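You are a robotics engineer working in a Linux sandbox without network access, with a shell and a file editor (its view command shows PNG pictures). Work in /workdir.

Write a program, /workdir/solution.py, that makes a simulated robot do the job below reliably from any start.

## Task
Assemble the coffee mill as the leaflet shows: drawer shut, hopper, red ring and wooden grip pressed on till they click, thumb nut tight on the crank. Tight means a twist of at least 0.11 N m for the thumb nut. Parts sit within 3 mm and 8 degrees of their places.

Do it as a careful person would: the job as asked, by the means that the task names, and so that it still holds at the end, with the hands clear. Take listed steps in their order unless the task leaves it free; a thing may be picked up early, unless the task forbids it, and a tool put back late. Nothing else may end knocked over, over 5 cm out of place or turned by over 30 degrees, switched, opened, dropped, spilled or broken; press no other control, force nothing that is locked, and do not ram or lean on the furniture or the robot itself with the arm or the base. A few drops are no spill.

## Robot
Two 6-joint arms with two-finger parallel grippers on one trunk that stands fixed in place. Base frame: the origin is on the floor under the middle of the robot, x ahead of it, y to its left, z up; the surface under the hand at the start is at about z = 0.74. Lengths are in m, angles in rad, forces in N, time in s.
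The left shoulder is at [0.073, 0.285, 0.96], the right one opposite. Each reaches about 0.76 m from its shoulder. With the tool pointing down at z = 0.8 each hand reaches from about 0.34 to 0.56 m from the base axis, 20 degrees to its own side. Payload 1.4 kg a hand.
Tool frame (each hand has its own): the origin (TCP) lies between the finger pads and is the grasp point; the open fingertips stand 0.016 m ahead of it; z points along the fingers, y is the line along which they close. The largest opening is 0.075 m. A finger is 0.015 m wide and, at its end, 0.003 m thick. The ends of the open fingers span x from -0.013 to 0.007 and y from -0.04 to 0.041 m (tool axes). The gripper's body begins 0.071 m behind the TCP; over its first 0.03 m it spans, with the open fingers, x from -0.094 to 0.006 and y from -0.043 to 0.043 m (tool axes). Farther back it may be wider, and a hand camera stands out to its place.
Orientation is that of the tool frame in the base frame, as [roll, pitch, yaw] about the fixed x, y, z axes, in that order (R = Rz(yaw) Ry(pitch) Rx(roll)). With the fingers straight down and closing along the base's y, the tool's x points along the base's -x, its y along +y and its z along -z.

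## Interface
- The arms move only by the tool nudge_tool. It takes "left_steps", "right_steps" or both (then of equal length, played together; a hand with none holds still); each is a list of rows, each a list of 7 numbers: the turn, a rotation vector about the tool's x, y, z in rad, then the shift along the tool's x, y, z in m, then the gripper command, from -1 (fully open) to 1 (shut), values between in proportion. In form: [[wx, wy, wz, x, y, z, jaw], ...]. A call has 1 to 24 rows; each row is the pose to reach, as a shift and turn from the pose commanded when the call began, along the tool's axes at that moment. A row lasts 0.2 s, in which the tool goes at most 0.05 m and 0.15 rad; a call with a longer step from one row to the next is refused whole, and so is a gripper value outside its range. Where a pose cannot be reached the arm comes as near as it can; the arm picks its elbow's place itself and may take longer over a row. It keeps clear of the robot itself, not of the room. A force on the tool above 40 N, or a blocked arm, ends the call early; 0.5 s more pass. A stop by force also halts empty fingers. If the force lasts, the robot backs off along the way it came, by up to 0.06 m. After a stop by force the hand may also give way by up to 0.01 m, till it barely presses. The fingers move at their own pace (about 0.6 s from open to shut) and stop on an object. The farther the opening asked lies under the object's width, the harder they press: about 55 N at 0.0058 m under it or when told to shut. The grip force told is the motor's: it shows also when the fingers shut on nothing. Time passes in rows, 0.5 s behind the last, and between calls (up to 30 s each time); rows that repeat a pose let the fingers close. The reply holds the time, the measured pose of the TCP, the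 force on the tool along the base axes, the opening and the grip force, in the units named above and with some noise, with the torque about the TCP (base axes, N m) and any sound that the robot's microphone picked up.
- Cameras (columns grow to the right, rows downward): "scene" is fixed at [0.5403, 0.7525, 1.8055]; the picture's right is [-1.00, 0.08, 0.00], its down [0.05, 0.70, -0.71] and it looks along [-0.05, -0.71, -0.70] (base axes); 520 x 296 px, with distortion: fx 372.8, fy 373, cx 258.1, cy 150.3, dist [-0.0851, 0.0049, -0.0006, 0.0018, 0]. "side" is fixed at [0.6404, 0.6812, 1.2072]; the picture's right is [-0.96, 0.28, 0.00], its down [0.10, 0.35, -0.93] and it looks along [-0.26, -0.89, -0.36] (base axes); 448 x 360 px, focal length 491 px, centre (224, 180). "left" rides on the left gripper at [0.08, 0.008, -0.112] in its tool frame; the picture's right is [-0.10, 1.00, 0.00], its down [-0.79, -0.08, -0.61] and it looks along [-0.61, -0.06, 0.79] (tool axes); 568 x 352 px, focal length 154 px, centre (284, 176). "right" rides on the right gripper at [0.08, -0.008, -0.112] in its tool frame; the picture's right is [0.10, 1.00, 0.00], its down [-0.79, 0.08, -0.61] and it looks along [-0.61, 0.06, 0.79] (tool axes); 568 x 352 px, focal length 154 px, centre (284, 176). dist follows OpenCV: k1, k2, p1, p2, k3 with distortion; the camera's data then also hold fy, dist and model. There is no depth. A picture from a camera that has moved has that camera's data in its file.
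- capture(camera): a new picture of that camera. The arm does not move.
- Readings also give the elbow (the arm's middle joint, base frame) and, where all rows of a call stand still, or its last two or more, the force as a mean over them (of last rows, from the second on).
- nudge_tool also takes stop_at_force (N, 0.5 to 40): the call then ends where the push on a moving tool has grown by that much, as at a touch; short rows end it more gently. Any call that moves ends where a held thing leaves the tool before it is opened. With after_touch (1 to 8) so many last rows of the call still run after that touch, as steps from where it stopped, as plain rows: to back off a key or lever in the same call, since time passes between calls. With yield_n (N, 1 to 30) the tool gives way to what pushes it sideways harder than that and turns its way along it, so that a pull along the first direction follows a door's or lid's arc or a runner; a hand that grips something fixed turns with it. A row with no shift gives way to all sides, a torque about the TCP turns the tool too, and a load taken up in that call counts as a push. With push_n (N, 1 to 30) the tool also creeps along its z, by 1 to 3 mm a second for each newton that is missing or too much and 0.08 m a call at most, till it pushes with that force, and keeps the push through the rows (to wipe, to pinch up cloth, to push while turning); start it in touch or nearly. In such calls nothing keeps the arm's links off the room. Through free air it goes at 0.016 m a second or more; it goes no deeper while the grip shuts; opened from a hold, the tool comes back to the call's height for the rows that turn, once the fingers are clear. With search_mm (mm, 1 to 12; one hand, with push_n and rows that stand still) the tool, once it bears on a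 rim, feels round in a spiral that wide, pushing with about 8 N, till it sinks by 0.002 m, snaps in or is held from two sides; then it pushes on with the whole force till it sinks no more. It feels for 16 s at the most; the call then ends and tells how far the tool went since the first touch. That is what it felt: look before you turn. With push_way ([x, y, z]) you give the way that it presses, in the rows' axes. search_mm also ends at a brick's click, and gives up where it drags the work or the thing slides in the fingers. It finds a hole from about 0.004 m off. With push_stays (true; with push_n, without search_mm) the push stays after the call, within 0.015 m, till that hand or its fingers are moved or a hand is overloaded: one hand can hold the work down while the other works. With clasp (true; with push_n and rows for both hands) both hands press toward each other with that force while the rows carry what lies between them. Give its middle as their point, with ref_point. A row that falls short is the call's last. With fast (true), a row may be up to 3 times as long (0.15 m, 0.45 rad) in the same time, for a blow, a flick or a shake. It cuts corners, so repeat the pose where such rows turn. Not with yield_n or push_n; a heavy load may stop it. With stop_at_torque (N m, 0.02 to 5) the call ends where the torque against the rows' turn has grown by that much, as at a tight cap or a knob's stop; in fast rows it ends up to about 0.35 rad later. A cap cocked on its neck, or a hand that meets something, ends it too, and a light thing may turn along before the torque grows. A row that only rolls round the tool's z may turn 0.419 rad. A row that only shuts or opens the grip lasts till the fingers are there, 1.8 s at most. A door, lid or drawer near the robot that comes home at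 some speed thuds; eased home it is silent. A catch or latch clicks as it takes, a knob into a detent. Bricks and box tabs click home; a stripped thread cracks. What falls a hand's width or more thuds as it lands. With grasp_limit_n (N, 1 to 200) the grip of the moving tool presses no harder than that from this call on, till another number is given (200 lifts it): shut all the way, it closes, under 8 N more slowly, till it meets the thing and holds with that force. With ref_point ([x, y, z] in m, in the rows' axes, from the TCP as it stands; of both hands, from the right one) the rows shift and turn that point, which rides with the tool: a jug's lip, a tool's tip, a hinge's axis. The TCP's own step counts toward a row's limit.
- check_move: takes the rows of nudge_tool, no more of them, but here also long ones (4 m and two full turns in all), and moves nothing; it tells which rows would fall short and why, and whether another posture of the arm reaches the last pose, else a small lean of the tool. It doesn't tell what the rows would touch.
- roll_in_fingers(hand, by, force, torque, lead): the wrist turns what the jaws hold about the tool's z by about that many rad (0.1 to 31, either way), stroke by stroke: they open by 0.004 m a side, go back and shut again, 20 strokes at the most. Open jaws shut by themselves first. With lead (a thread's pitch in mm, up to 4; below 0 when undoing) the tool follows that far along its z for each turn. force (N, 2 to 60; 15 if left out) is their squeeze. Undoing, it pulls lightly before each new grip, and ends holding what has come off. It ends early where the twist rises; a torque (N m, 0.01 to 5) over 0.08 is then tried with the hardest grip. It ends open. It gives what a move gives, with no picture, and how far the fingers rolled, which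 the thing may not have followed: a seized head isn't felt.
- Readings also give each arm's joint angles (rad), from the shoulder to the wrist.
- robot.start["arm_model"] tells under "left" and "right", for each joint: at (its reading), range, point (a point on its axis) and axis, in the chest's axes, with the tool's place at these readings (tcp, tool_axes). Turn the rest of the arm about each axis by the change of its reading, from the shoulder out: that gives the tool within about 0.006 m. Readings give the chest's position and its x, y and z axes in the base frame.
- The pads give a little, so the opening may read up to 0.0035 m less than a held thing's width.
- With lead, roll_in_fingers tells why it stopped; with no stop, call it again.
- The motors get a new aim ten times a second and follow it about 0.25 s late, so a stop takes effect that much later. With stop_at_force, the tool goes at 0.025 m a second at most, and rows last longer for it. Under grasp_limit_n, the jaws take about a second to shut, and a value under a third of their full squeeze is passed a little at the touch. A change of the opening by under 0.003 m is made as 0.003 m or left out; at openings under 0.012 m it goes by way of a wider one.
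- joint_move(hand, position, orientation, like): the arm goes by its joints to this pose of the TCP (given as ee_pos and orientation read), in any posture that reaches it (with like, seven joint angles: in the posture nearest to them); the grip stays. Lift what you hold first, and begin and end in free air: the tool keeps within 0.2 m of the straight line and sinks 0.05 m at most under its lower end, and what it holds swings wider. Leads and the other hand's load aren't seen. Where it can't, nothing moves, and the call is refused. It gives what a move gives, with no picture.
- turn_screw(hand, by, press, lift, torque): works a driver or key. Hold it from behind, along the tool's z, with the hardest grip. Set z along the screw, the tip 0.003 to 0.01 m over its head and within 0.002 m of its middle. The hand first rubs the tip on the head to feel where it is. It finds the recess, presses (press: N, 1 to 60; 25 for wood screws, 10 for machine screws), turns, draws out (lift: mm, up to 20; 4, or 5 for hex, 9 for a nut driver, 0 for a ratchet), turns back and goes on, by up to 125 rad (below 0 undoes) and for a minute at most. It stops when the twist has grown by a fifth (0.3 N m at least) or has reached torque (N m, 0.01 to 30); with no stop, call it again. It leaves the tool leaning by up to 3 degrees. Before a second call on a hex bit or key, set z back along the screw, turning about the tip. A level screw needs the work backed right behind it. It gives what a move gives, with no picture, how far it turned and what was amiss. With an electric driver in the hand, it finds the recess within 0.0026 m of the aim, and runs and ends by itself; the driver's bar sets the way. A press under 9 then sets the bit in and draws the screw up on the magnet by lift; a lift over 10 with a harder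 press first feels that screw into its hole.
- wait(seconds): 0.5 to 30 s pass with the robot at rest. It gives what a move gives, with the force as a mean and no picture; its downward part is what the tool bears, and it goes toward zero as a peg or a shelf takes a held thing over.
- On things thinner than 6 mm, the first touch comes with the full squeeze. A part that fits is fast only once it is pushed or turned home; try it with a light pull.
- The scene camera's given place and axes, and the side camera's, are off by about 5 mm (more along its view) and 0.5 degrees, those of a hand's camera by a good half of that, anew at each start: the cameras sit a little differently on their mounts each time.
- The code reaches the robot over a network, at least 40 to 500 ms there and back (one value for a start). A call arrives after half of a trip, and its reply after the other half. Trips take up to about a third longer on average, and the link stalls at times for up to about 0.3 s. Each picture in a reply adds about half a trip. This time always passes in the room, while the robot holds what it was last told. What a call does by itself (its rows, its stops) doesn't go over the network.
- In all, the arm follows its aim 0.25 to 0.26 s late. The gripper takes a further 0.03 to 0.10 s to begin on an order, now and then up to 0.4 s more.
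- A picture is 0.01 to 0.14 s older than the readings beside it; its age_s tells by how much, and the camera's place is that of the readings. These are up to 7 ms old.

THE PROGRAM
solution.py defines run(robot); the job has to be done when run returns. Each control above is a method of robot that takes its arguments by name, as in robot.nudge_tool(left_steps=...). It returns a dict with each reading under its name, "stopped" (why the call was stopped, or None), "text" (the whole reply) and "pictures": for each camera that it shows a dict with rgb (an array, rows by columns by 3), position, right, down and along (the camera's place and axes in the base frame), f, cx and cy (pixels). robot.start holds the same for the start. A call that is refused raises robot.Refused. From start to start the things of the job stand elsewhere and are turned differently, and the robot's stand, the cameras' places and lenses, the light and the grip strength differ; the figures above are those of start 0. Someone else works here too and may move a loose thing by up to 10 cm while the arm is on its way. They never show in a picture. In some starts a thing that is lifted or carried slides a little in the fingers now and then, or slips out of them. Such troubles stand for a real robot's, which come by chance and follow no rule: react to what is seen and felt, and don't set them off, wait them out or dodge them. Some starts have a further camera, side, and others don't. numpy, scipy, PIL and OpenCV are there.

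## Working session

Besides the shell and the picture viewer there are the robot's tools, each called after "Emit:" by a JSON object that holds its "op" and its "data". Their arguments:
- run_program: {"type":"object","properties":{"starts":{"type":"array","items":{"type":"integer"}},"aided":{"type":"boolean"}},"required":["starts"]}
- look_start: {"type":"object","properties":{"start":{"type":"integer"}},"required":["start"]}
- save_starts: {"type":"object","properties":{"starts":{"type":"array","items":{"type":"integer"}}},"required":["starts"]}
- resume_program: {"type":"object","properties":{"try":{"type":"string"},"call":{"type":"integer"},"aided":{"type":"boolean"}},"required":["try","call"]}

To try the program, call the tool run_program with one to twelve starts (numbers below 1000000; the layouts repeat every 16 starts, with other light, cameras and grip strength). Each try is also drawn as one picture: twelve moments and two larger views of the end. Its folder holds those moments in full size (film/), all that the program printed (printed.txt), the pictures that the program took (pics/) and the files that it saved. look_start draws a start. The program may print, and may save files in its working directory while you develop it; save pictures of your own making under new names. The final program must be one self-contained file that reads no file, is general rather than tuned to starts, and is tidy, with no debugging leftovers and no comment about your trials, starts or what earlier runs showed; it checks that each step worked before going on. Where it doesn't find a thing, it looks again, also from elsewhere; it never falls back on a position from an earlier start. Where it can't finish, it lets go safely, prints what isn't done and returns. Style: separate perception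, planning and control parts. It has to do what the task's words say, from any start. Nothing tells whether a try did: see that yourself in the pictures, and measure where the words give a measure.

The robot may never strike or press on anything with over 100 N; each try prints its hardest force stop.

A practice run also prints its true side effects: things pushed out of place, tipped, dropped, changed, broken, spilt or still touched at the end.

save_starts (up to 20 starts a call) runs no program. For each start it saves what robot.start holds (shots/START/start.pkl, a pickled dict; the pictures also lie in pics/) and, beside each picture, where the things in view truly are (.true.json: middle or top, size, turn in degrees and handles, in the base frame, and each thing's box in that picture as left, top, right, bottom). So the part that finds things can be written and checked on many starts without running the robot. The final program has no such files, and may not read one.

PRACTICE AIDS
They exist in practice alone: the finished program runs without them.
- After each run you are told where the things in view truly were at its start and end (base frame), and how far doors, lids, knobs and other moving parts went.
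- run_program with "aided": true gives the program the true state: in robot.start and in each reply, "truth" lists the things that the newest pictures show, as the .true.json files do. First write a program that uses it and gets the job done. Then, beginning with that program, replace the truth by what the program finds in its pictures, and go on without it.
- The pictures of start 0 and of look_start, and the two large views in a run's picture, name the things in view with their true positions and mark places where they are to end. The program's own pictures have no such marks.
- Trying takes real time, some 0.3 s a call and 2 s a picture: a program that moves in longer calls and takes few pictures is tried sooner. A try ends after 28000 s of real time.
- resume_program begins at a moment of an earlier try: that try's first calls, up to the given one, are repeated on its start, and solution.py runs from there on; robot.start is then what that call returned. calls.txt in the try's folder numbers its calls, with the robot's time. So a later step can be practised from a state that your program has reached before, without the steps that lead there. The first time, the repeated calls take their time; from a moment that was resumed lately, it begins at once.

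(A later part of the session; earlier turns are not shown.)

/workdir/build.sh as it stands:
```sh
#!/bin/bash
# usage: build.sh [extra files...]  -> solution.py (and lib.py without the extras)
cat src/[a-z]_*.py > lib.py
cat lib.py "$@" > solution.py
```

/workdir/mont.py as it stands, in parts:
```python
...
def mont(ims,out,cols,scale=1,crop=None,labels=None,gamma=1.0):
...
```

```bash
cd /workdir; for d in runs/050_*; do echo == $d; grep "PRINT\|SINK\|SEATED burr\|inserted.*burr\|BESIDE burr" $d/out.txt | sed 's/  */ /g' | cut -c1-150; done
```

```text
== runs/050_start68
129 SINK False 0.0 burr e-t [-2.3 -1.1 8.3] yaw 1 tilt 0/0 foot 84
129 BESIDE burr False [ 0.7 -1. 7.6] False 1.00
134 SEATED burr e-t [-2.3 -1.2 0.1] yaw 0 tilt 1/0 foot 84 match 0.95 [ 0.5 -0.6 83.8]
134 SEATED burr 0.9523809523809523
== runs/050_start78
174 SINK False 0.0 burr e-t [-5.8 -0.2 9. ] yaw -0 tilt 0/0 foot 84
174 BESIDE burr False [-0.3 0.1 8.3] False -1.00
179 SEATED burr e-t [-5.4 -0.4 -0.2] yaw 1 tilt 0/0 foot 84 match 0.96 [-0.6 -0. 83.5]
179 SEATED burr 0.958139534883721
== runs/050_start80
 58 PRINT Setback in trying to shut the drawer: the drawer isn't where it was
182 SINK False 0.0 burr e-t [1.1 1.4 7.6] yaw -0 tilt 0/0 foot 84
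182 BESIDE burr False [ 0.1 -1.2 6.8] False 1.00
187 SEATED burr e-t [ 1.1 1.4 -0.1] yaw -2 tilt 1/0 foot 84 match 0.95 [ 0.2 -0.7 83.5]
187 SEATED burr 0.9519650655021834
```

```bash
cd /workdir && ./build.sh && cp solution.py v/final_051.py && rm -rf src_051 && cp -r src src_051 && python -c "import solution" && (python -m pyflakes solution.py 2>/dev/null; awk 'length>120' solution.py; grep -n "print(\|open(\|truth" solution.py; wc -l solution.py)
```

```text
2790:            print("Setback in trying to %s: %s" % (task, trouble))
2817:    print("Not done: " + ", ".join(not_done) if not_done else "The mill is assembled.")
2817 solution.py
```

Emit:
{"op": "run_program", "data": {"starts": [88,90,91,92,93,94,95,96,97,98,99,119]}}

```text
start 88: the program ran to its end; ended at 1296 s after 559 calls; force stops 0; side effects: none; picture: runs/051_start88/film.png
truly, at the start (base frame, m): mill box middle [0.637, 0.136, 0.788], turned 117.0 degrees; grounds drawer middle [0.378, 0.17, 0.762], turned -179.0 degrees; ring burr middle [0.417, 0.397, 0.75], turned -132.0 degrees; burr shaft middle [0.67, 0.292, 0.807], turned -82.0 degrees; crank middle [0.379, -0.004, 0.752], turned 103.0 degrees; bean hopper middle [0.515, -0.042, 0.77], turned -45.0 degrees; grind ring middle [0.509, 0.159, 0.747], turned 137.0 degrees; thumb nut middle [0.609, -0.173, 0.749], turned -37.0 degrees; wooden grip middle [0.391, -0.12, 0.758], turned 161.0 degrees; shaft block middle [0.67, 0.292, 0.751], turned -82.0 degrees
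truly, at the end (base frame, m): mill box middle [0.299, 0.003, 0.788], turned 105.0 degrees; grounds drawer middle [0.319, 0.008, 0.772], turned 105.0 degrees; ring burr middle [0.299, 0.003, 0.834], turned 105.0 degrees; burr shaft middle [0.67, 0.292, 0.807], turned -82.0 degrees; crank middle [0.447, -0.263, 0.752], turned 0.0 degrees; bean hopper middle [0.5, -0.09, 0.777], turned -13.0 degrees; grind ring middle [0.509, 0.159, 0.747], turned 137.0 degrees; thumb nut middle [0.609, -0.173, 0.749], turned -37.0 degrees; wooden grip middle [0.391, -0.12, 0.758], turned 161.0 degrees; shaft block middle [0.67, 0.292, 0.751], turned -82.0 degrees
Setback in trying to stand the box ready: stopped in row 5 (left hand): the held thing left the tool; the commanded pose is now the measured one
Setback in trying to fit the burr: stopped in row 8 (left hand): the held thing left the tool; the commanded pose is now the measured one
Setback in trying to fit the burr: the burr isn't where it was
Setback in trying to fit the burr: not found: burr
Setback in trying to fit the burr: no grasp for the burr where it was
Setback in trying to fit the burr: not found: burr
Setback in trying to fit the burr: not found: burr
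Setback in trying to fit the burr: not found: burr
Setback in trying to fit the burr: not found: burr
Setback in trying to fit the burr: not found: burr
Setback in trying to fit the burr: not found: burr
Setback in trying to fit the burr: not found: burr
Setback in trying to fit the burr: not found: burr
Not done: fit the burr, fit the shaft, fit the hopper, fit the ring, fit the crank, tighten the nut, put the grip on, press the grip home, point the crank

start 90: the program ran to its end; ended at 1374 s after 632 calls; force stops 0; side effects: none; picture: runs/051_start90/film.png
truly, at the start (base frame, m): mill box middle [0.56, -0.125, 0.788], turned -154.0 degrees; grounds drawer middle [0.548, 0.047, 0.762], turned -102.0 degrees; ring burr middle [0.454, 0.274, 0.75], turned 26.0 degrees; burr shaft middle [0.571, 0.18, 0.807], turned -56.0 degrees; crank middle [0.321, -0.292, 0.752], turned -64.0 degrees; bean hopper middle [0.367, -0.149, 0.77], turned -149.0 degrees; grind ring middle [0.427, -0.292, 0.747], turned -83.0 degrees; thumb nut middle [0.493, -0.253, 0.749], turned 135.0 degrees; wooden grip middle [0.598, -0.326, 0.758], turned 41.0 degrees; shaft block middle [0.571, 0.18, 0.751], turned -56.0 degrees
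truly, at the end (base frame, m): mill box middle [0.301, 0.006, 0.788], turned 165.0 degrees; grounds drawer middle [0.305, 0.026, 0.772], turned 165.0 degrees; ring burr middle [0.302, 0.005, 0.834], turned -16.0 degrees; burr shaft middle [0.3, 0.005, 0.86], turned -17.0 degrees; crank middle [0.267, 0.013, 0.912], turned 166.0 degrees; bean hopper middle [0.301, 0.006, 0.855], turned 166.0 degrees; grind ring middle [0.3, 0.005, 0.893], turned 55.0 degrees; thumb nut middle [0.3, 0.005, 0.919], turned 20.0 degrees; wooden grip middle [0.233, 0.022, 0.928], turned -170.0 degrees; shaft block middle [0.569, 0.18, 0.751], turned -56.0 degrees
The mill is assembled.

start 91: the program ran to its end; ended at 1343 s after 674 calls; force stops 0; side effects: none; picture: runs/051_start91/film.png
truly, at the start (base frame, m): mill box middle [0.611, -0.013, 0.788], turned -170.0 degrees; grounds drawer middle [0.356, -0.156, 0.762], turned -95.0 degrees; ring burr middle [0.412, -0.005, 0.75], turned -34.0 degrees; burr shaft middle [0.508, 0.209, 0.807], turned -106.0 degrees; crank middle [0.477, -0.037, 0.752], turned 90.0 degrees; bean hopper middle [0.538, -0.374, 0.77], turned 108.0 degrees; grind ring middle [0.719, -0.283, 0.747], turned 69.0 degrees; thumb nut middle [0.386, -0.245, 0.749], turned 68.0 degrees; wooden grip middle [0.507, -0.215, 0.758], turned -133.0 degrees; shaft block middle [0.508, 0.209, 0.751], turned -106.0 degrees
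truly, at the end (base frame, m): mill box middle [0.301, -0.002, 0.788], turned 164.0 degrees; grounds drawer middle [0.306, 0.018, 0.772], turned 164.0 degrees; ring burr middle [0.301, -0.002, 0.834], turned -15.0 degrees; crank middle [0.268, 0.007, 0.912], turned 164.0 degrees; bean hopper middle [0.301, -0.002, 0.855], turned 164.0 degrees; grind ring middle [0.3, -0.002, 0.893], turned -78.0 degrees; thumb nut middle [0.3, -0.002, 0.919], turned -8.0 degrees; wooden grip middle [0.233, 0.017, 0.928], turned 32.0 degrees; shaft block middle [0.505, 0.21, 0.751], turned -106.0 degrees
Setback in trying to shut the drawer: stopped in row 3 (left hand): the held thing left the tool; the commanded pose is now the measured one
Setback in trying to fit the ring: stopped in row 5 (right hand): the held thing left the tool; the commanded pose is now the measured one
Setback in trying to tighten the nut: stopped in row 5 (right hand): the held thing left the tool; the commanded pose is now the measured one
The mill is assembled.

start 92: the program ran to its end; ended at 1452 s after 712 calls; force stops 0; side effects: none; picture: runs/051_start92/film.png
truly, at the start (base frame, m): mill box middle [0.53, -0.34, 0.788], turned -60.0 degrees; grounds drawer middle [0.63, 0.026, 0.762], turned 85.0 degrees; ring burr middle [0.509, 0.126, 0.75], turned -28.0 degrees; burr shaft middle [0.621, 0.165, 0.807], turned -88.0 degrees; crank middle [0.325, -0.099, 0.752], turned 2.0 degrees; bean hopper middle [0.491, -0.039, 0.77], turned 78.0 degrees; grind ring middle [0.459, -0.16, 0.747], turned 145.0 degrees; thumb nut middle [0.616, -0.162, 0.749], turned 66.0 degrees; wooden grip middle [0.713, -0.134, 0.758], turned -159.0 degrees
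truly, at the end (base frame, m): mill box middle [0.297, 0.022, 0.788], turned 105.0 degrees; grounds drawer middle [0.317, 0.028, 0.772], turned 105.0 degrees; ring burr middle [0.297, 0.022, 0.834], turned -76.0 degrees; burr shaft middle [0.297, 0.023, 0.86], turned -79.0 degrees; crank middle [0.288, 0.056, 0.912], turned 105.0 degrees; bean hopper middle [0.297, 0.022, 0.855], turned 105.0 degrees; grind ring middle [0.297, 0.023, 0.893], turned -113.0 degrees; thumb nut middle [0.297, 0.023, 0.92], turned -105.0 degrees; wooden grip middle [0.279, 0.091, 0.927], turned -52.0 degrees; shaft block middle [0.619, 0.165, 0.751], turned -88.0 degrees
The mill is assembled.

start 93: the program ran to its end; ended at 1532 s after 734 calls; force stops 0; side effects: none; picture: runs/051_start93/film.png
truly, at the start (base frame, m): mill box middle [0.519, 0.11, 0.788], turned 169.0 degrees; grounds drawer middle [0.34, 0.264, 0.762], turned 46.0 degrees; ring burr middle [0.583, 0.235, 0.75], turned -73.0 degrees; burr shaft middle [0.637, 0.408, 0.807], turned -95.0 degrees; crank middle [0.377, 0.119, 0.752], turned -138.0 degrees; bean hopper middle [0.668, 0.123, 0.77], turned 104.0 degrees; grind ring middle [0.643, -0.056, 0.747], turned -44.0 degrees; thumb nut middle [0.507, -0.069, 0.749], turned -52.0 degrees; wooden grip middle [0.361, 0.035, 0.758], turned -39.0 degrees; shaft block middle [0.637, 0.408, 0.751], turned -95.0 degrees
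truly, at the end (base frame, m): mill box middle [0.304, -0.057, 0.788], turned 59.0 degrees; grounds drawer middle [0.322, -0.067, 0.772], turned 59.0 degrees; ring burr middle [0.303, -0.057, 0.834], turned -123.0 degrees; burr shaft middle [0.304, -0.056, 0.86], turned 149.0 degrees; crank middle [0.321, -0.027, 0.912], turned 59.0 degrees; bean hopper middle [0.304, -0.057, 0.855], turned 60.0 degrees; grind ring middle [0.304, -0.056, 0.893], turned -54.0 degrees; thumb nut middle [0.304, -0.056, 0.919], turned -53.0 degrees; wooden grip middle [0.339, 0.004, 0.928], turned 5.0 degrees; shaft block middle [0.635, 0.408, 0.751], turned -95.0 degrees
Setback in trying to fit the hopper: the hopper isn't as it was
Setback in trying to fit the ring: stopped in row 6 (right hand): the held thing left the tool; the commanded pose is now the measured one
Setback in trying to put the grip on: no free path for the right arm
The mill is assembled.

start 94: the program ran to its end; ended at 1734 s after 708 calls; force stops 0; side effects: none; picture: runs/051_start94/film.png
truly, at the start (base frame, m): mill box middle [0.596, -0.013, 0.788], turned -180.0 degrees; grounds drawer middle [0.491, 0.134, 0.762], turned 5.0 degrees; ring burr middle [0.401, 0.303, 0.75], turned 146.0 degrees; burr shaft middle [0.62, 0.284, 0.807], turned -125.0 degrees; crank middle [0.475, -0.27, 0.752], turned -152.0 degrees; bean hopper middle [0.601, -0.246, 0.77], turned -24.0 degrees; grind ring middle [0.371, 0.029, 0.747], turned -140.0 degrees; thumb nut middle [0.362, -0.15, 0.749], turned 11.0 degrees; wooden grip middle [0.45, 0.035, 0.758], turned -107.0 degrees; shaft block middle [0.62, 0.284, 0.751], turned -125.0 degrees
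truly, at the end (base frame, m): mill box middle [0.297, -0.005, 0.788], turned 150.0 degrees; grounds drawer middle [0.308, 0.012, 0.772], turned 150.0 degrees; ring burr middle [0.298, -0.005, 0.834], turned 150.0 degrees; burr shaft middle [0.297, -0.005, 0.86], turned 60.0 degrees; crank middle [0.267, 0.011, 0.912], turned 150.0 degrees; bean hopper middle [0.297, -0.005, 0.855], turned -30.0 degrees; grind ring middle [0.297, -0.005, 0.893], turned 39.0 degrees; thumb nut middle [0.297, -0.005, 0.92], turned -15.0 degrees; wooden grip middle [0.236, 0.029, 0.928], turned 102.0 degrees; shaft block middle [0.619, 0.286, 0.751], turned -124.0 degrees
Setback in trying to fit the burr: stopped in row 9 (left hand): the held thing left the tool; the commanded pose is now the measured one
The mill is assembled.

start 95: the program ran to its end; ended at 1663 s after 759 calls; force stops 0; side effects: none; picture: runs/051_start95/film.png
truly, at the start (base frame, m): mill box middle [0.603, -0.235, 0.788], turned -147.0 degrees; grounds drawer middle [0.463, -0.074, 0.762], turned -53.0 degrees; ring burr middle [0.688, -0.012, 0.75], turned -86.0 degrees; burr shaft middle [0.745, -0.158, 0.807], turned -166.0 degrees; crank middle [0.447, -0.521, 0.752], turned 153.0 degrees; bean hopper middle [0.431, -0.291, 0.77], turned -158.0 degrees; grind ring middle [0.351, -0.154, 0.747], turned -19.0 degrees; thumb nut middle [0.388, -0.393, 0.749], turned -16.0 degrees; wooden grip middle [0.563, -0.357, 0.758], turned 13.0 degrees
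truly, at the end (base frame, m): mill box middle [0.306, -0.021, 0.788], turned 164.0 degrees; grounds drawer middle [0.312, -0.001, 0.772], turned 164.0 degrees; ring burr middle [0.306, -0.021, 0.834], turned -17.0 degrees; burr shaft middle [0.306, -0.021, 0.86], turned 164.0 degrees; crank middle [0.273, -0.012, 0.912], turned 164.0 degrees; bean hopper middle [0.306, -0.021, 0.855], turned 164.0 degrees; grind ring middle [0.306, -0.021, 0.893], turned -46.0 degrees; thumb nut middle [0.305, -0.021, 0.92], turned 61.0 degrees; wooden grip middle [0.238, -0.002, 0.928], turned 177.0 degrees
Setback in trying to stand the box ready: stopped in row 7 (right hand): the held thing left the tool; the commanded pose is now the measured one
Setback in trying to shut the drawer: stopped in row 5 (left hand): the held thing left the tool; the commanded pose is now the measured one
Setback in trying to shut the drawer: stopped in row 5 (left hand): the held thing left the tool; the commanded pose is now the measured one
Setback in trying to fit the hopper: stopped in row 5 (right hand): the held thing left the tool; the commanded pose is now the measured one
The mill is assembled.

start 96: the program ran to its end; ended at 1567 s after 762 calls; force stops 0; side effects: none; picture: runs/051_start96/film.png
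truly, at the start (base frame, m): mill box middle [0.486, -0.109, 0.788], turned -149.0 degrees; grounds drawer middle [0.597, -0.206, 0.762], turned -35.0 degrees; ring burr middle [0.668, 0.031, 0.75], turned -127.0 degrees; burr shaft middle [0.693, -0.119, 0.807], turned -164.0 degrees; crank middle [0.291, -0.205, 0.752], turned 149.0 degrees; bean hopper middle [0.396, -0.322, 0.77], turned -96.0 degrees; grind ring middle [0.39, -0.604, 0.747], turned -175.0 degrees; thumb nut middle [0.426, -0.441, 0.749], turned 17.0 degrees; wooden grip middle [0.379, -0.536, 0.758], turned -66.0 degrees; leaflet middle [0.648, -0.492, 0.873], turned -128.0 degrees
truly, at the end (base frame, m): mill box middle [0.307, -0.019, 0.788], turned 164.0 degrees; grounds drawer middle [0.313, 0.0, 0.772], turned 164.0 degrees; ring burr middle [0.307, -0.02, 0.834], turned 164.0 degrees; burr shaft middle [0.307, -0.019, 0.86], turned 165.0 degrees; crank middle [0.274, -0.011, 0.912], turned 165.0 degrees; bean hopper middle [0.307, -0.019, 0.855], turned 164.0 degrees; grind ring middle [0.306, -0.019, 0.893], turned -169.0 degrees; thumb nut middle [0.306, -0.019, 0.919], turned 113.0 degrees; wooden grip middle [0.239, -0.002, 0.928], turned 28.0 degrees; leaflet middle [0.648, -0.492, 0.873], turned -128.0 degrees
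Setback in trying to fit the ring: the ring isn't where it was
Setback in trying to put the grip on: stopped in row 7 (right hand): the held thing left the tool; the commanded pose is now the measured one
The mill is assembled.

start 97: the program ran to its end; ended at 1422 s after 698 calls; force stops 0; side effects: none; picture: runs/051_start97/film.png
truly, at the start (base frame, m): mill box middle [0.549, 0.094, 0.788], turned 108.0 degrees; grounds drawer middle [0.624, 0.373, 0.762], turned -154.0 degrees; ring burr middle [0.397, 0.391, 0.75], turned -4.0 degrees; burr shaft middle [0.503, 0.229, 0.807], turned -124.0 degrees; crank middle [0.545, -0.169, 0.752], turned -102.0 degrees; bean hopper middle [0.399, 0.238, 0.77], turned -175.0 degrees; grind ring middle [0.682, 0.218, 0.747], turned -58.0 degrees; thumb nut middle [0.497, -0.124, 0.749], turned 78.0 degrees; wooden grip middle [0.367, 0.121, 0.758], turned 4.0 degrees; shaft block middle [0.503, 0.229, 0.751], turned -124.0 degrees
truly, at the end (base frame, m): mill box middle [0.298, -0.001, 0.788], turned 45.0 degrees; grounds drawer middle [0.312, -0.016, 0.772], turned 45.0 degrees; ring burr middle [0.299, -0.001, 0.834], turned -135.0 degrees; burr shaft middle [0.299, -0.001, 0.86], turned 44.0 degrees; crank middle [0.322, 0.024, 0.912], turned 45.0 degrees; bean hopper middle [0.298, -0.001, 0.855], turned 45.0 degrees; grind ring middle [0.299, -0.001, 0.893], turned 90.0 degrees; thumb nut middle [0.299, 0.0, 0.92], turned 26.0 degrees; wooden grip middle [0.348, 0.049, 0.928], turned -70.0 degrees; shaft block middle [0.5, 0.23, 0.751], turned -124.0 degrees
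Setback in trying to fit the burr: the burr isn't where it was
The mill is assembled.

start 98: the program ran to its end; ended at 1380 s after 661 calls; force stops 0; side effects: none; picture: runs/051_start98/film.png
truly, at the start (base frame, m): mill box middle [0.567, -0.013, 0.788], turned -73.0 degrees; grounds drawer middle [0.462, 0.35, 0.762], turned 167.0 degrees; ring burr middle [0.41, 0.167, 0.75], turned -133.0 degrees; burr shaft middle [0.625, 0.359, 0.807], turned -61.0 degrees; crank middle [0.491, 0.127, 0.752], turned 116.0 degrees; bean hopper middle [0.526, -0.308, 0.77], turned 74.0 degrees; grind ring middle [0.516, 0.232, 0.747], turned -57.0 degrees; thumb nut middle [0.4, 0.024, 0.749], turned 174.0 degrees; wooden grip middle [0.348, 0.086, 0.758], turned -23.0 degrees; shaft block middle [0.625, 0.359, 0.751], turned -61.0 degrees
truly, at the end (base frame, m): mill box middle [0.302, -0.017, 0.788], turned 30.0 degrees; grounds drawer middle [0.312, -0.035, 0.772], turned 30.0 degrees; ring burr middle [0.302, -0.018, 0.834], turned -150.0 degrees; burr shaft middle [0.302, -0.017, 0.86], turned 119.0 degrees; crank middle [0.331, 0.0, 0.912], turned 30.0 degrees; bean hopper middle [0.302, -0.017, 0.855], turned 30.0 degrees; grind ring middle [0.302, -0.017, 0.893], turned 138.0 degrees; thumb nut middle [0.302, -0.017, 0.919], turned 132.0 degrees; wooden grip middle [0.362, 0.018, 0.928], turned -113.0 degrees; shaft block middle [0.619, 0.359, 0.751], turned -61.0 degrees
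The mill is assembled.

start 99: the program ran to its end; ended at 1148 s after 481 calls; force stops 0; side effects: none; picture: runs/051_start99/film.png
truly, at the start (base frame, m): mill box middle [0.625, 0.231, 0.788], turned 75.0 degrees; grounds drawer middle [0.351, 0.198, 0.762], turned -172.0 degrees; ring burr middle [0.456, 0.451, 0.75], turned 19.0 degrees; burr shaft middle [0.583, 0.477, 0.807], turned -115.0 degrees; crank middle [0.377, 0.06, 0.752], turned 30.0 degrees; bean hopper middle [0.759, -0.063, 0.77], turned 65.0 degrees; grind ring middle [0.525, 0.369, 0.747], turned -7.0 degrees; thumb nut middle [0.537, -0.051, 0.749], turned -166.0 degrees; wooden grip middle [0.513, -0.191, 0.758], turned -34.0 degrees; shaft block middle [0.583, 0.477, 0.751], turned -115.0 degrees
truly, at the end (base frame, m): mill box middle [0.309, -0.049, 0.788], turned 45.0 degrees; grounds drawer middle [0.324, -0.063, 0.772], turned 45.0 degrees; ring burr middle [0.309, -0.049, 0.834], turned -134.0 degrees; burr shaft middle [0.309, -0.049, 0.86], turned 164.0 degrees; crank middle [0.377, 0.06, 0.752], turned 30.0 degrees; bean hopper middle [0.593, -0.048, 0.77], turned 110.0 degrees; grind ring middle [0.525, 0.369, 0.747], turned -7.0 degrees; thumb nut middle [0.508, -0.057, 0.749], turned -140.0 degrees; wooden grip middle [0.513, -0.191, 0.758], turned -34.0 degrees; shaft block middle [0.579, 0.475, 0.751], turned -115.0 degrees
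Setback in trying to fit the hopper: the fingers didn't get the hopper
Setback in trying to fit the hopper: no free path for the right arm
Setback in trying to fit the hopper: no free path for the right arm
Setback in trying to fit the hopper: the right arm fell short
Setback in trying to fit the hopper: the hopper isn't where it was
Setback in trying to fit the hopper: stopped in row 2 (left hand): the held thing left the tool; the commanded pose is now the measured one
Setback in trying to fit the hopper: the hopper isn't where it was
Setback in trying to fit the hopper: not found: hopper
Setback in trying to fit the hopper: not found: hopper
Setback in trying to fit the hopper: not found: hopper
Setback in trying to fit the hopper: not found: hopper
Setback in trying to fit the hopper: not found: hopper
Not done: fit the hopper, fit the ring, fit the crank, tighten the nut, put the grip on, press the grip home, point the crank

start 119: the program ran to its end; ended at 1663 s after 735 calls; force stops 0; side effects: none; picture: runs/051_start119/film.png
truly, at the start (base frame, m): mill box middle [0.494, -0.118, 0.788], turned 152.0 degrees; grounds drawer middle [0.769, -0.125, 0.762], turned -127.0 degrees; ring burr middle [0.665, -0.245, 0.75], turned 32.0 degrees; burr shaft middle [0.669, -0.043, 0.807], turned -124.0 degrees; crank middle [0.547, -0.311, 0.752], turned -71.0 degrees; bean hopper middle [0.338, -0.38, 0.77], turned 135.0 degrees; grind ring middle [0.45, -0.273, 0.747], turned 33.0 degrees; thumb nut middle [0.464, -0.548, 0.749], turned -58.0 degrees; wooden grip middle [0.56, -0.416, 0.758], turned -158.0 degrees
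truly, at the end (base frame, m): mill box middle [0.322, -0.026, 0.788], turned 135.0 degrees; grounds drawer middle [0.337, -0.012, 0.772], turned 135.0 degrees; ring burr middle [0.322, -0.026, 0.834], turned 134.0 degrees; burr shaft middle [0.322, -0.026, 0.86], turned 45.0 degrees; crank middle [0.297, -0.002, 0.912], turned 135.0 degrees; bean hopper middle [0.322, -0.026, 0.855], turned 135.0 degrees; grind ring middle [0.321, -0.025, 0.893], turned -160.0 degrees; thumb nut middle [0.321, -0.025, 0.92], turned -85.0 degrees; wooden grip middle [0.272, 0.024, 0.927], turned -23.0 degrees
Setback in trying to shut the drawer: no grasp for the drawer where it was
Setback in trying to shut the drawer: no grasp for the drawer where it was
Setback in trying to fit the hopper: the hopper isn't where it was
The mill is assembled.
```

View /workdir/runs/051_start88/film.png

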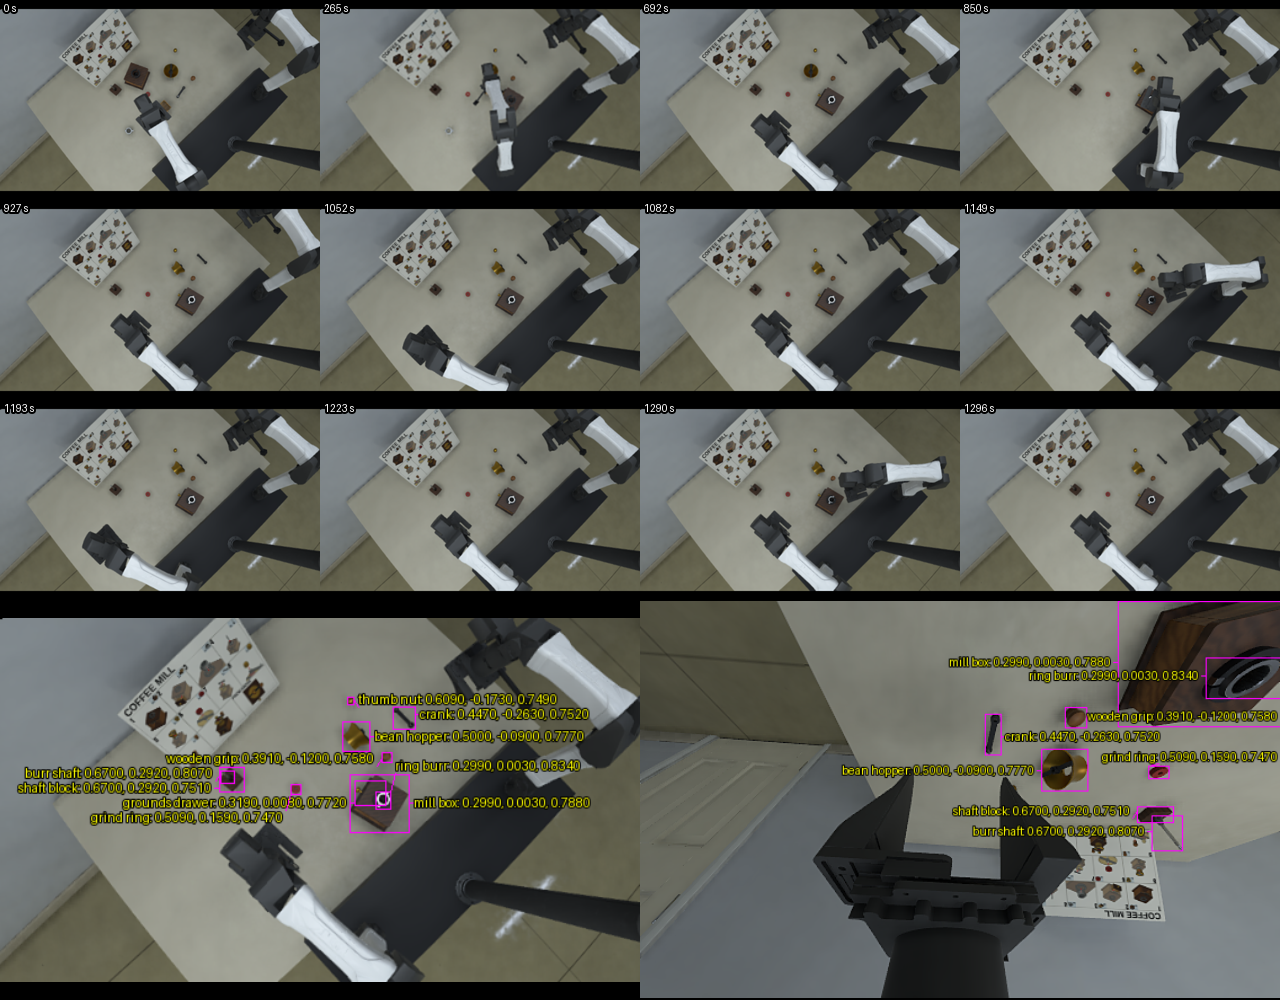

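View /workdir/runs/051_start99/film.png

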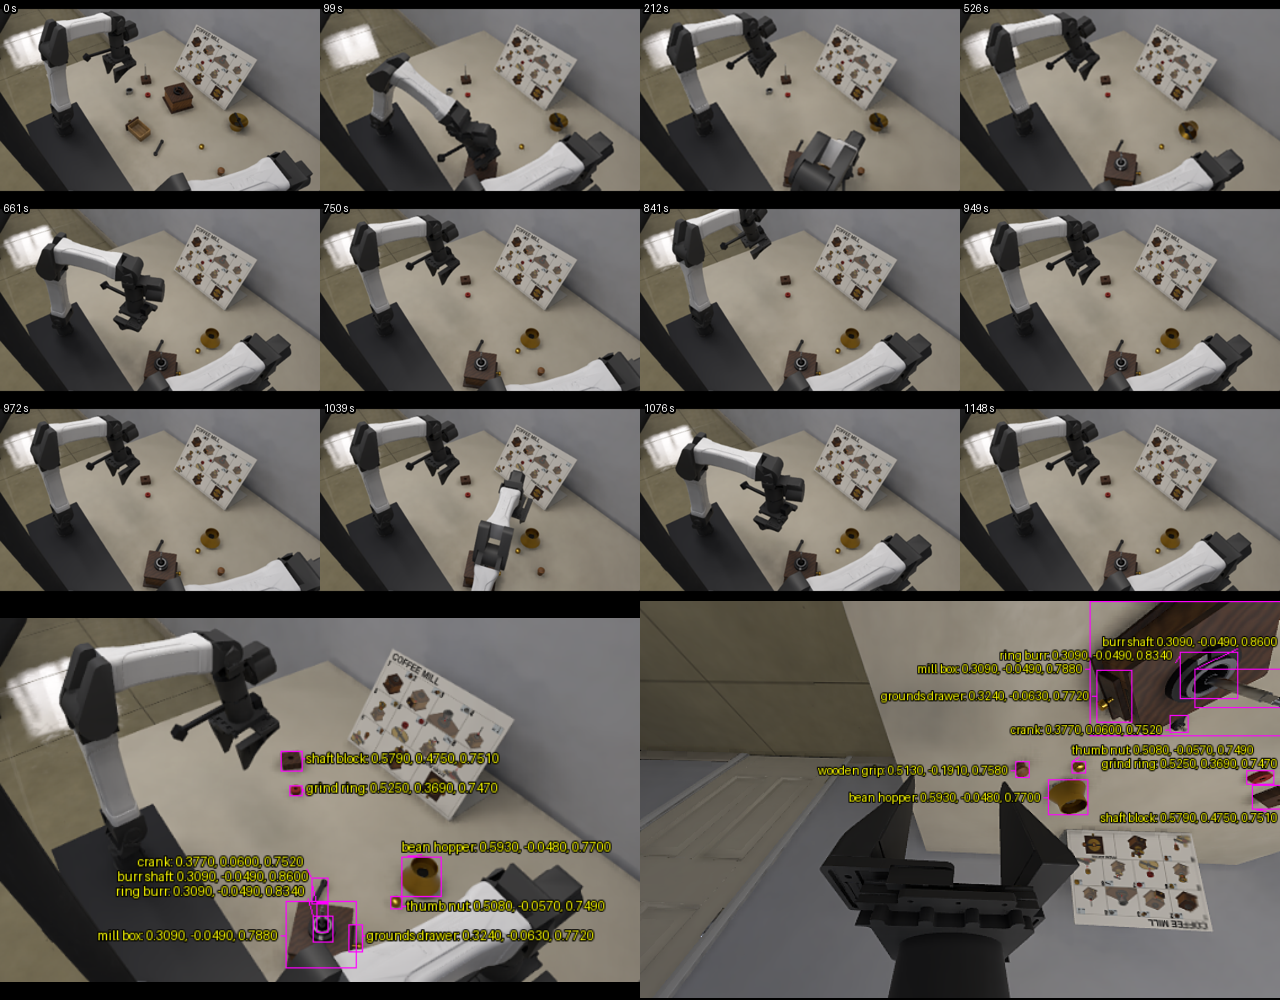

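```bash
cd /workdir; cat mont.py; ls runs/051_start88 runs/051_start88/pics | head -20; sed -n 1,6p runs/051_start88/calls.txt | cut -c1-220; grep -n "left the tool" runs/051_start88/calls.txt | cut -c1-200
```

```text
import sys,cv2,numpy as np,glob
def mont(ims,out,cols,scale=1,crop=None,labels=None,gamma=1.0):
    o=[]
    for k,i in enumerate(ims):
        if isinstance(i,str): i=cv2.imread(i)
        if crop: i=i[crop[1]:crop[3],crop[0]:crop[2]]
        if gamma!=1: i=(255*(i/255.)**gamma).astype(np.uint8)
        i=cv2.resize(i,None,fx=scale,fy=scale,interpolation=cv2.INTER_CUBIC)
        if labels: cv2.putText(i,str(labels[k]),(3,14),0,0.45,(255,0,255),1)
        o.append(i)
    H=max(i.shape[0] for i in o);W=max(i.shape[1] for i in o)
    o=[cv2.copyMakeBorder(i,0,H-i.shape[0],0,W-i.shape[1],0) for i in o]
    while len(o)%cols: o.append(o[0]*0)
    cv2.imwrite(out,np.vstack([np.hstack(o[i:i+cols]) for i in range(0,len(o),cols)]))
runs/051_start88:
calls.txt
film
film.png
pics
printed.txt
solution.py

runs/051_start88/pics:
000_left.json
000_left.png
000_right.json
000_right.png
000_scene.json
000_scene.png
000_side.json
000_side.png
005_left.json
005_left.png
006_scene.json
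1 2.0 s nudge_tool
2 3.8 s nudge_tool
3 5.9 s nudge_tool
4 6.2 s capture
5 6.7 s capture
6 10.1 s nudge_tool
```

```bash
cd /workdir && for r in 88 99; do echo $r; ls runs/051_start$r/pics/*.png | xargs -n1 basename | sed 's/.png//; s/_\(.\).*/\1/' | tr '\n' ' '; echo; done; cat runs/051_start88/pics/005_left.json | cut -c1-400; sed -n '195,250p' runs/051_start88/calls.txt | awk '{printf "%s:%s%s ", $1,$2,substr($4,1,1)}'
```

```text
88
000l 000r 000s 000s 005l 006s 008l 011l 013l 014s 018r 019s 021r 024r 026r 027s 029s 030s 031l 032r 036r 040r 047r 050r 059r 063l 067l 081s 082s 083l 084r 086l 090l 100l 104l 112l 114l 118l 122l 130l 132l 135l 136l 143l 167l 168r 171l 175l 181l 186l 187r 189l 190r 197l 198r 203l 204r 211s 212s 213l 214r 215s 216s 220l 221s 223l 225l 227l 228s 231r 232s 234r 236r 238r 239s 241s 242s 243l 244r 248r 249l 250s 251s 255s 256s 257l 258r 259s 260s 263l 264s 266l 268l 270l 271s 274r 275s 277r 279r 281r 282s 284s 285s 286l 287r 290r 292r 295s 296s 297l 298r 299s 300s 303l 304s 306l 308l 310l 311s 314r 315s 317r 319r 321r 322s 324s 325s 326l 327r 331r 340s 341s 342l 343r 344s 345s 348l 349s 351l 353l 355l 356s 359r 360s 362r 364r 366r 367s 369s 370s 371l 372r 373s 374s 375l 376r 377s 378s 380l 381s 383l 385l 387l 388s 391r 392s 394r 396r 398r 399s 401s 402s 403l 404r 405s 406s 407l 408r 409s 410s 412l 413s 415l 417l 419l 420s 423r 424s 426r 428r 430r 431s 433s 434s 435l 436r 437s 438s 439l 440r 441s 442s 444l 445s 447l 449l 451l 452s 455r 456s 458r 460r 462r 463s 465s 466s 467l 468r 469s 470s 471l 472r 473s 474s 476l 477s 479l 481l 483l 484s 487r 488s 490r 492r 494r 495s 497s 498s 499l 500r 501s 502s 503l 504r 505s 506s 508l 509s 511l 513l 515l 516s 519r 520s 522r 524r 526r 527s 529s 530s 531l 532r 533s 534s 535l 536r 537s 538s 540l 541s 543l 545l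 547l 548s 551r 552s 554r 556r 558r 559s 561s 562s 563l 564r 565s 566s 567l 568r 569s 570s 572l 573s 575l 577l 579l 580s 583r 584s 586r 588r 590r 591s 593s 594s 595l 596r 
99
000l 000r 000s 000s 005l 006s 008l 011l 013l 014s 018r 019s 021r 024r 026r 027s 029s 030s 031l 032r 035l 039l 047l 051l 060l 064r 070l 073l 079l 083l 092l 097r 100r 110r 114r 116r 117r 119r 122r 146l 147r 151l 155l 162l 165l 167r 169l 170r 177l 178r 181l 182r 197l 198r 202l 206l 213l 218l 219r 222l 223r 226l 227r 231l 232r 240l 241r 246r 249r 260s 261s 262l 263r 276l 277r 278s 279s 288l 292l 306l 307r 308s 309s 312s 313s 314l 315r 317l 320r 322s 323s 325l 326s 328l 330l 332l 333s 336r 337s 339r 341r 343r 344s 346s 347s 348l 349r 350s 351s 352l 353r 355l 358r 360s 361s 363l 364s 366l 368l 370l 371s 374r 375s 377r 379r 381r 382s 384s 385s 386l 387r 389r 391r 394s 395s 396l 397r 399l 402r 404s 405s 407l 408s 410l 412l 414l 415s 418r 419s 421r 423r 425r 426s 428s 429s 430l 431r 433r 435r 438s 439s 440l 441r 443l 446r 448s 449s 451l 452s 454l 456l 458l 459s 462r 463s 465r 467r 469r 470s 472s 473s 474l 475r 477r 479r 482s 483s 484l 485r 487l 490r 492s 493s 495l 496s 498l 500l 502l 503s 506r 507s 509r 511r 513r 514s 516s 517s 518l 519r 521r 523r 
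{"position": [0.2752, 0.4465, 1.1205], "right": [0.0038, 0.9149, 0.4036], "down": [0.49, -0.3535, 0.7968], "along": [0.8717, 0.1948, -0.4497], "f": 154.1, "cx": 284.0, "cy": 176.0, "age_s": 0.025}
195:444.6c 196:448.1n 197:450.1n 198:450.4c 199:450.9c 200:454.4n 201:454.7c 202:457.1n 203:457.4c 204:460.3n 205:460.6c 206:461.1c 207:464.6n 208:464.9c 209:465.4c 210:465.9c 211:466.4c 212:498.4n 213:502.1n 214:502.4c 215:503.2c 216:503.7c 217:504.2c 218:511.4n 219:515.1n 220:516.8n 221:517.1c 222:517.6c 223:518.1c 224:518.6c 225:524.8c 226:525.3c 227:532.1n 228:534.1n 229:534.5c 230:535.0c 231:538.4n 232:538.7c 233:541.3n 234:541.6c 235:544.4n 236:544.8c 237:545.2c 238:548.7n 239:550.7n 240:551.0c 241:551.5c 242:554.9n 243:555.3c 244:557.6n 245:558.0c 246:560.8n 247:561.1c 248:561.6c 249:565.0n 250:565.4c 
```

```bash
cd /workdir && cat > pm.py <<'EOF'
import sys,glob
from mont import mont
run,out,cols,scale=sys.argv[1],sys.argv[2],int(sys.argv[3]),float(sys.argv[4])
fs=[]
for a in sys.argv[5:]:
    fs.append(sorted(glob.glob(f'runs/{run}/pics/{int(a[:-1]):03d}_{ {"l":"left","r":"right","s":"scene","d":"side"}[a[-1]] }.png'))[0])
mont(fs,out,cols,scale,labels=sys.argv[5:])
EOF
python pm.py 051_start88 v/m.png 3 0.9 175l 181l 186l 187r 189l 190r 197l 198r 203l 204r 213l 214r; python pm.py 051_start99 v/m2.png 3 0.9 246r 249r 260s 263r 277r 278s 288l 292l 306l 308s 312s 317l
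```

```text
(no output)
```

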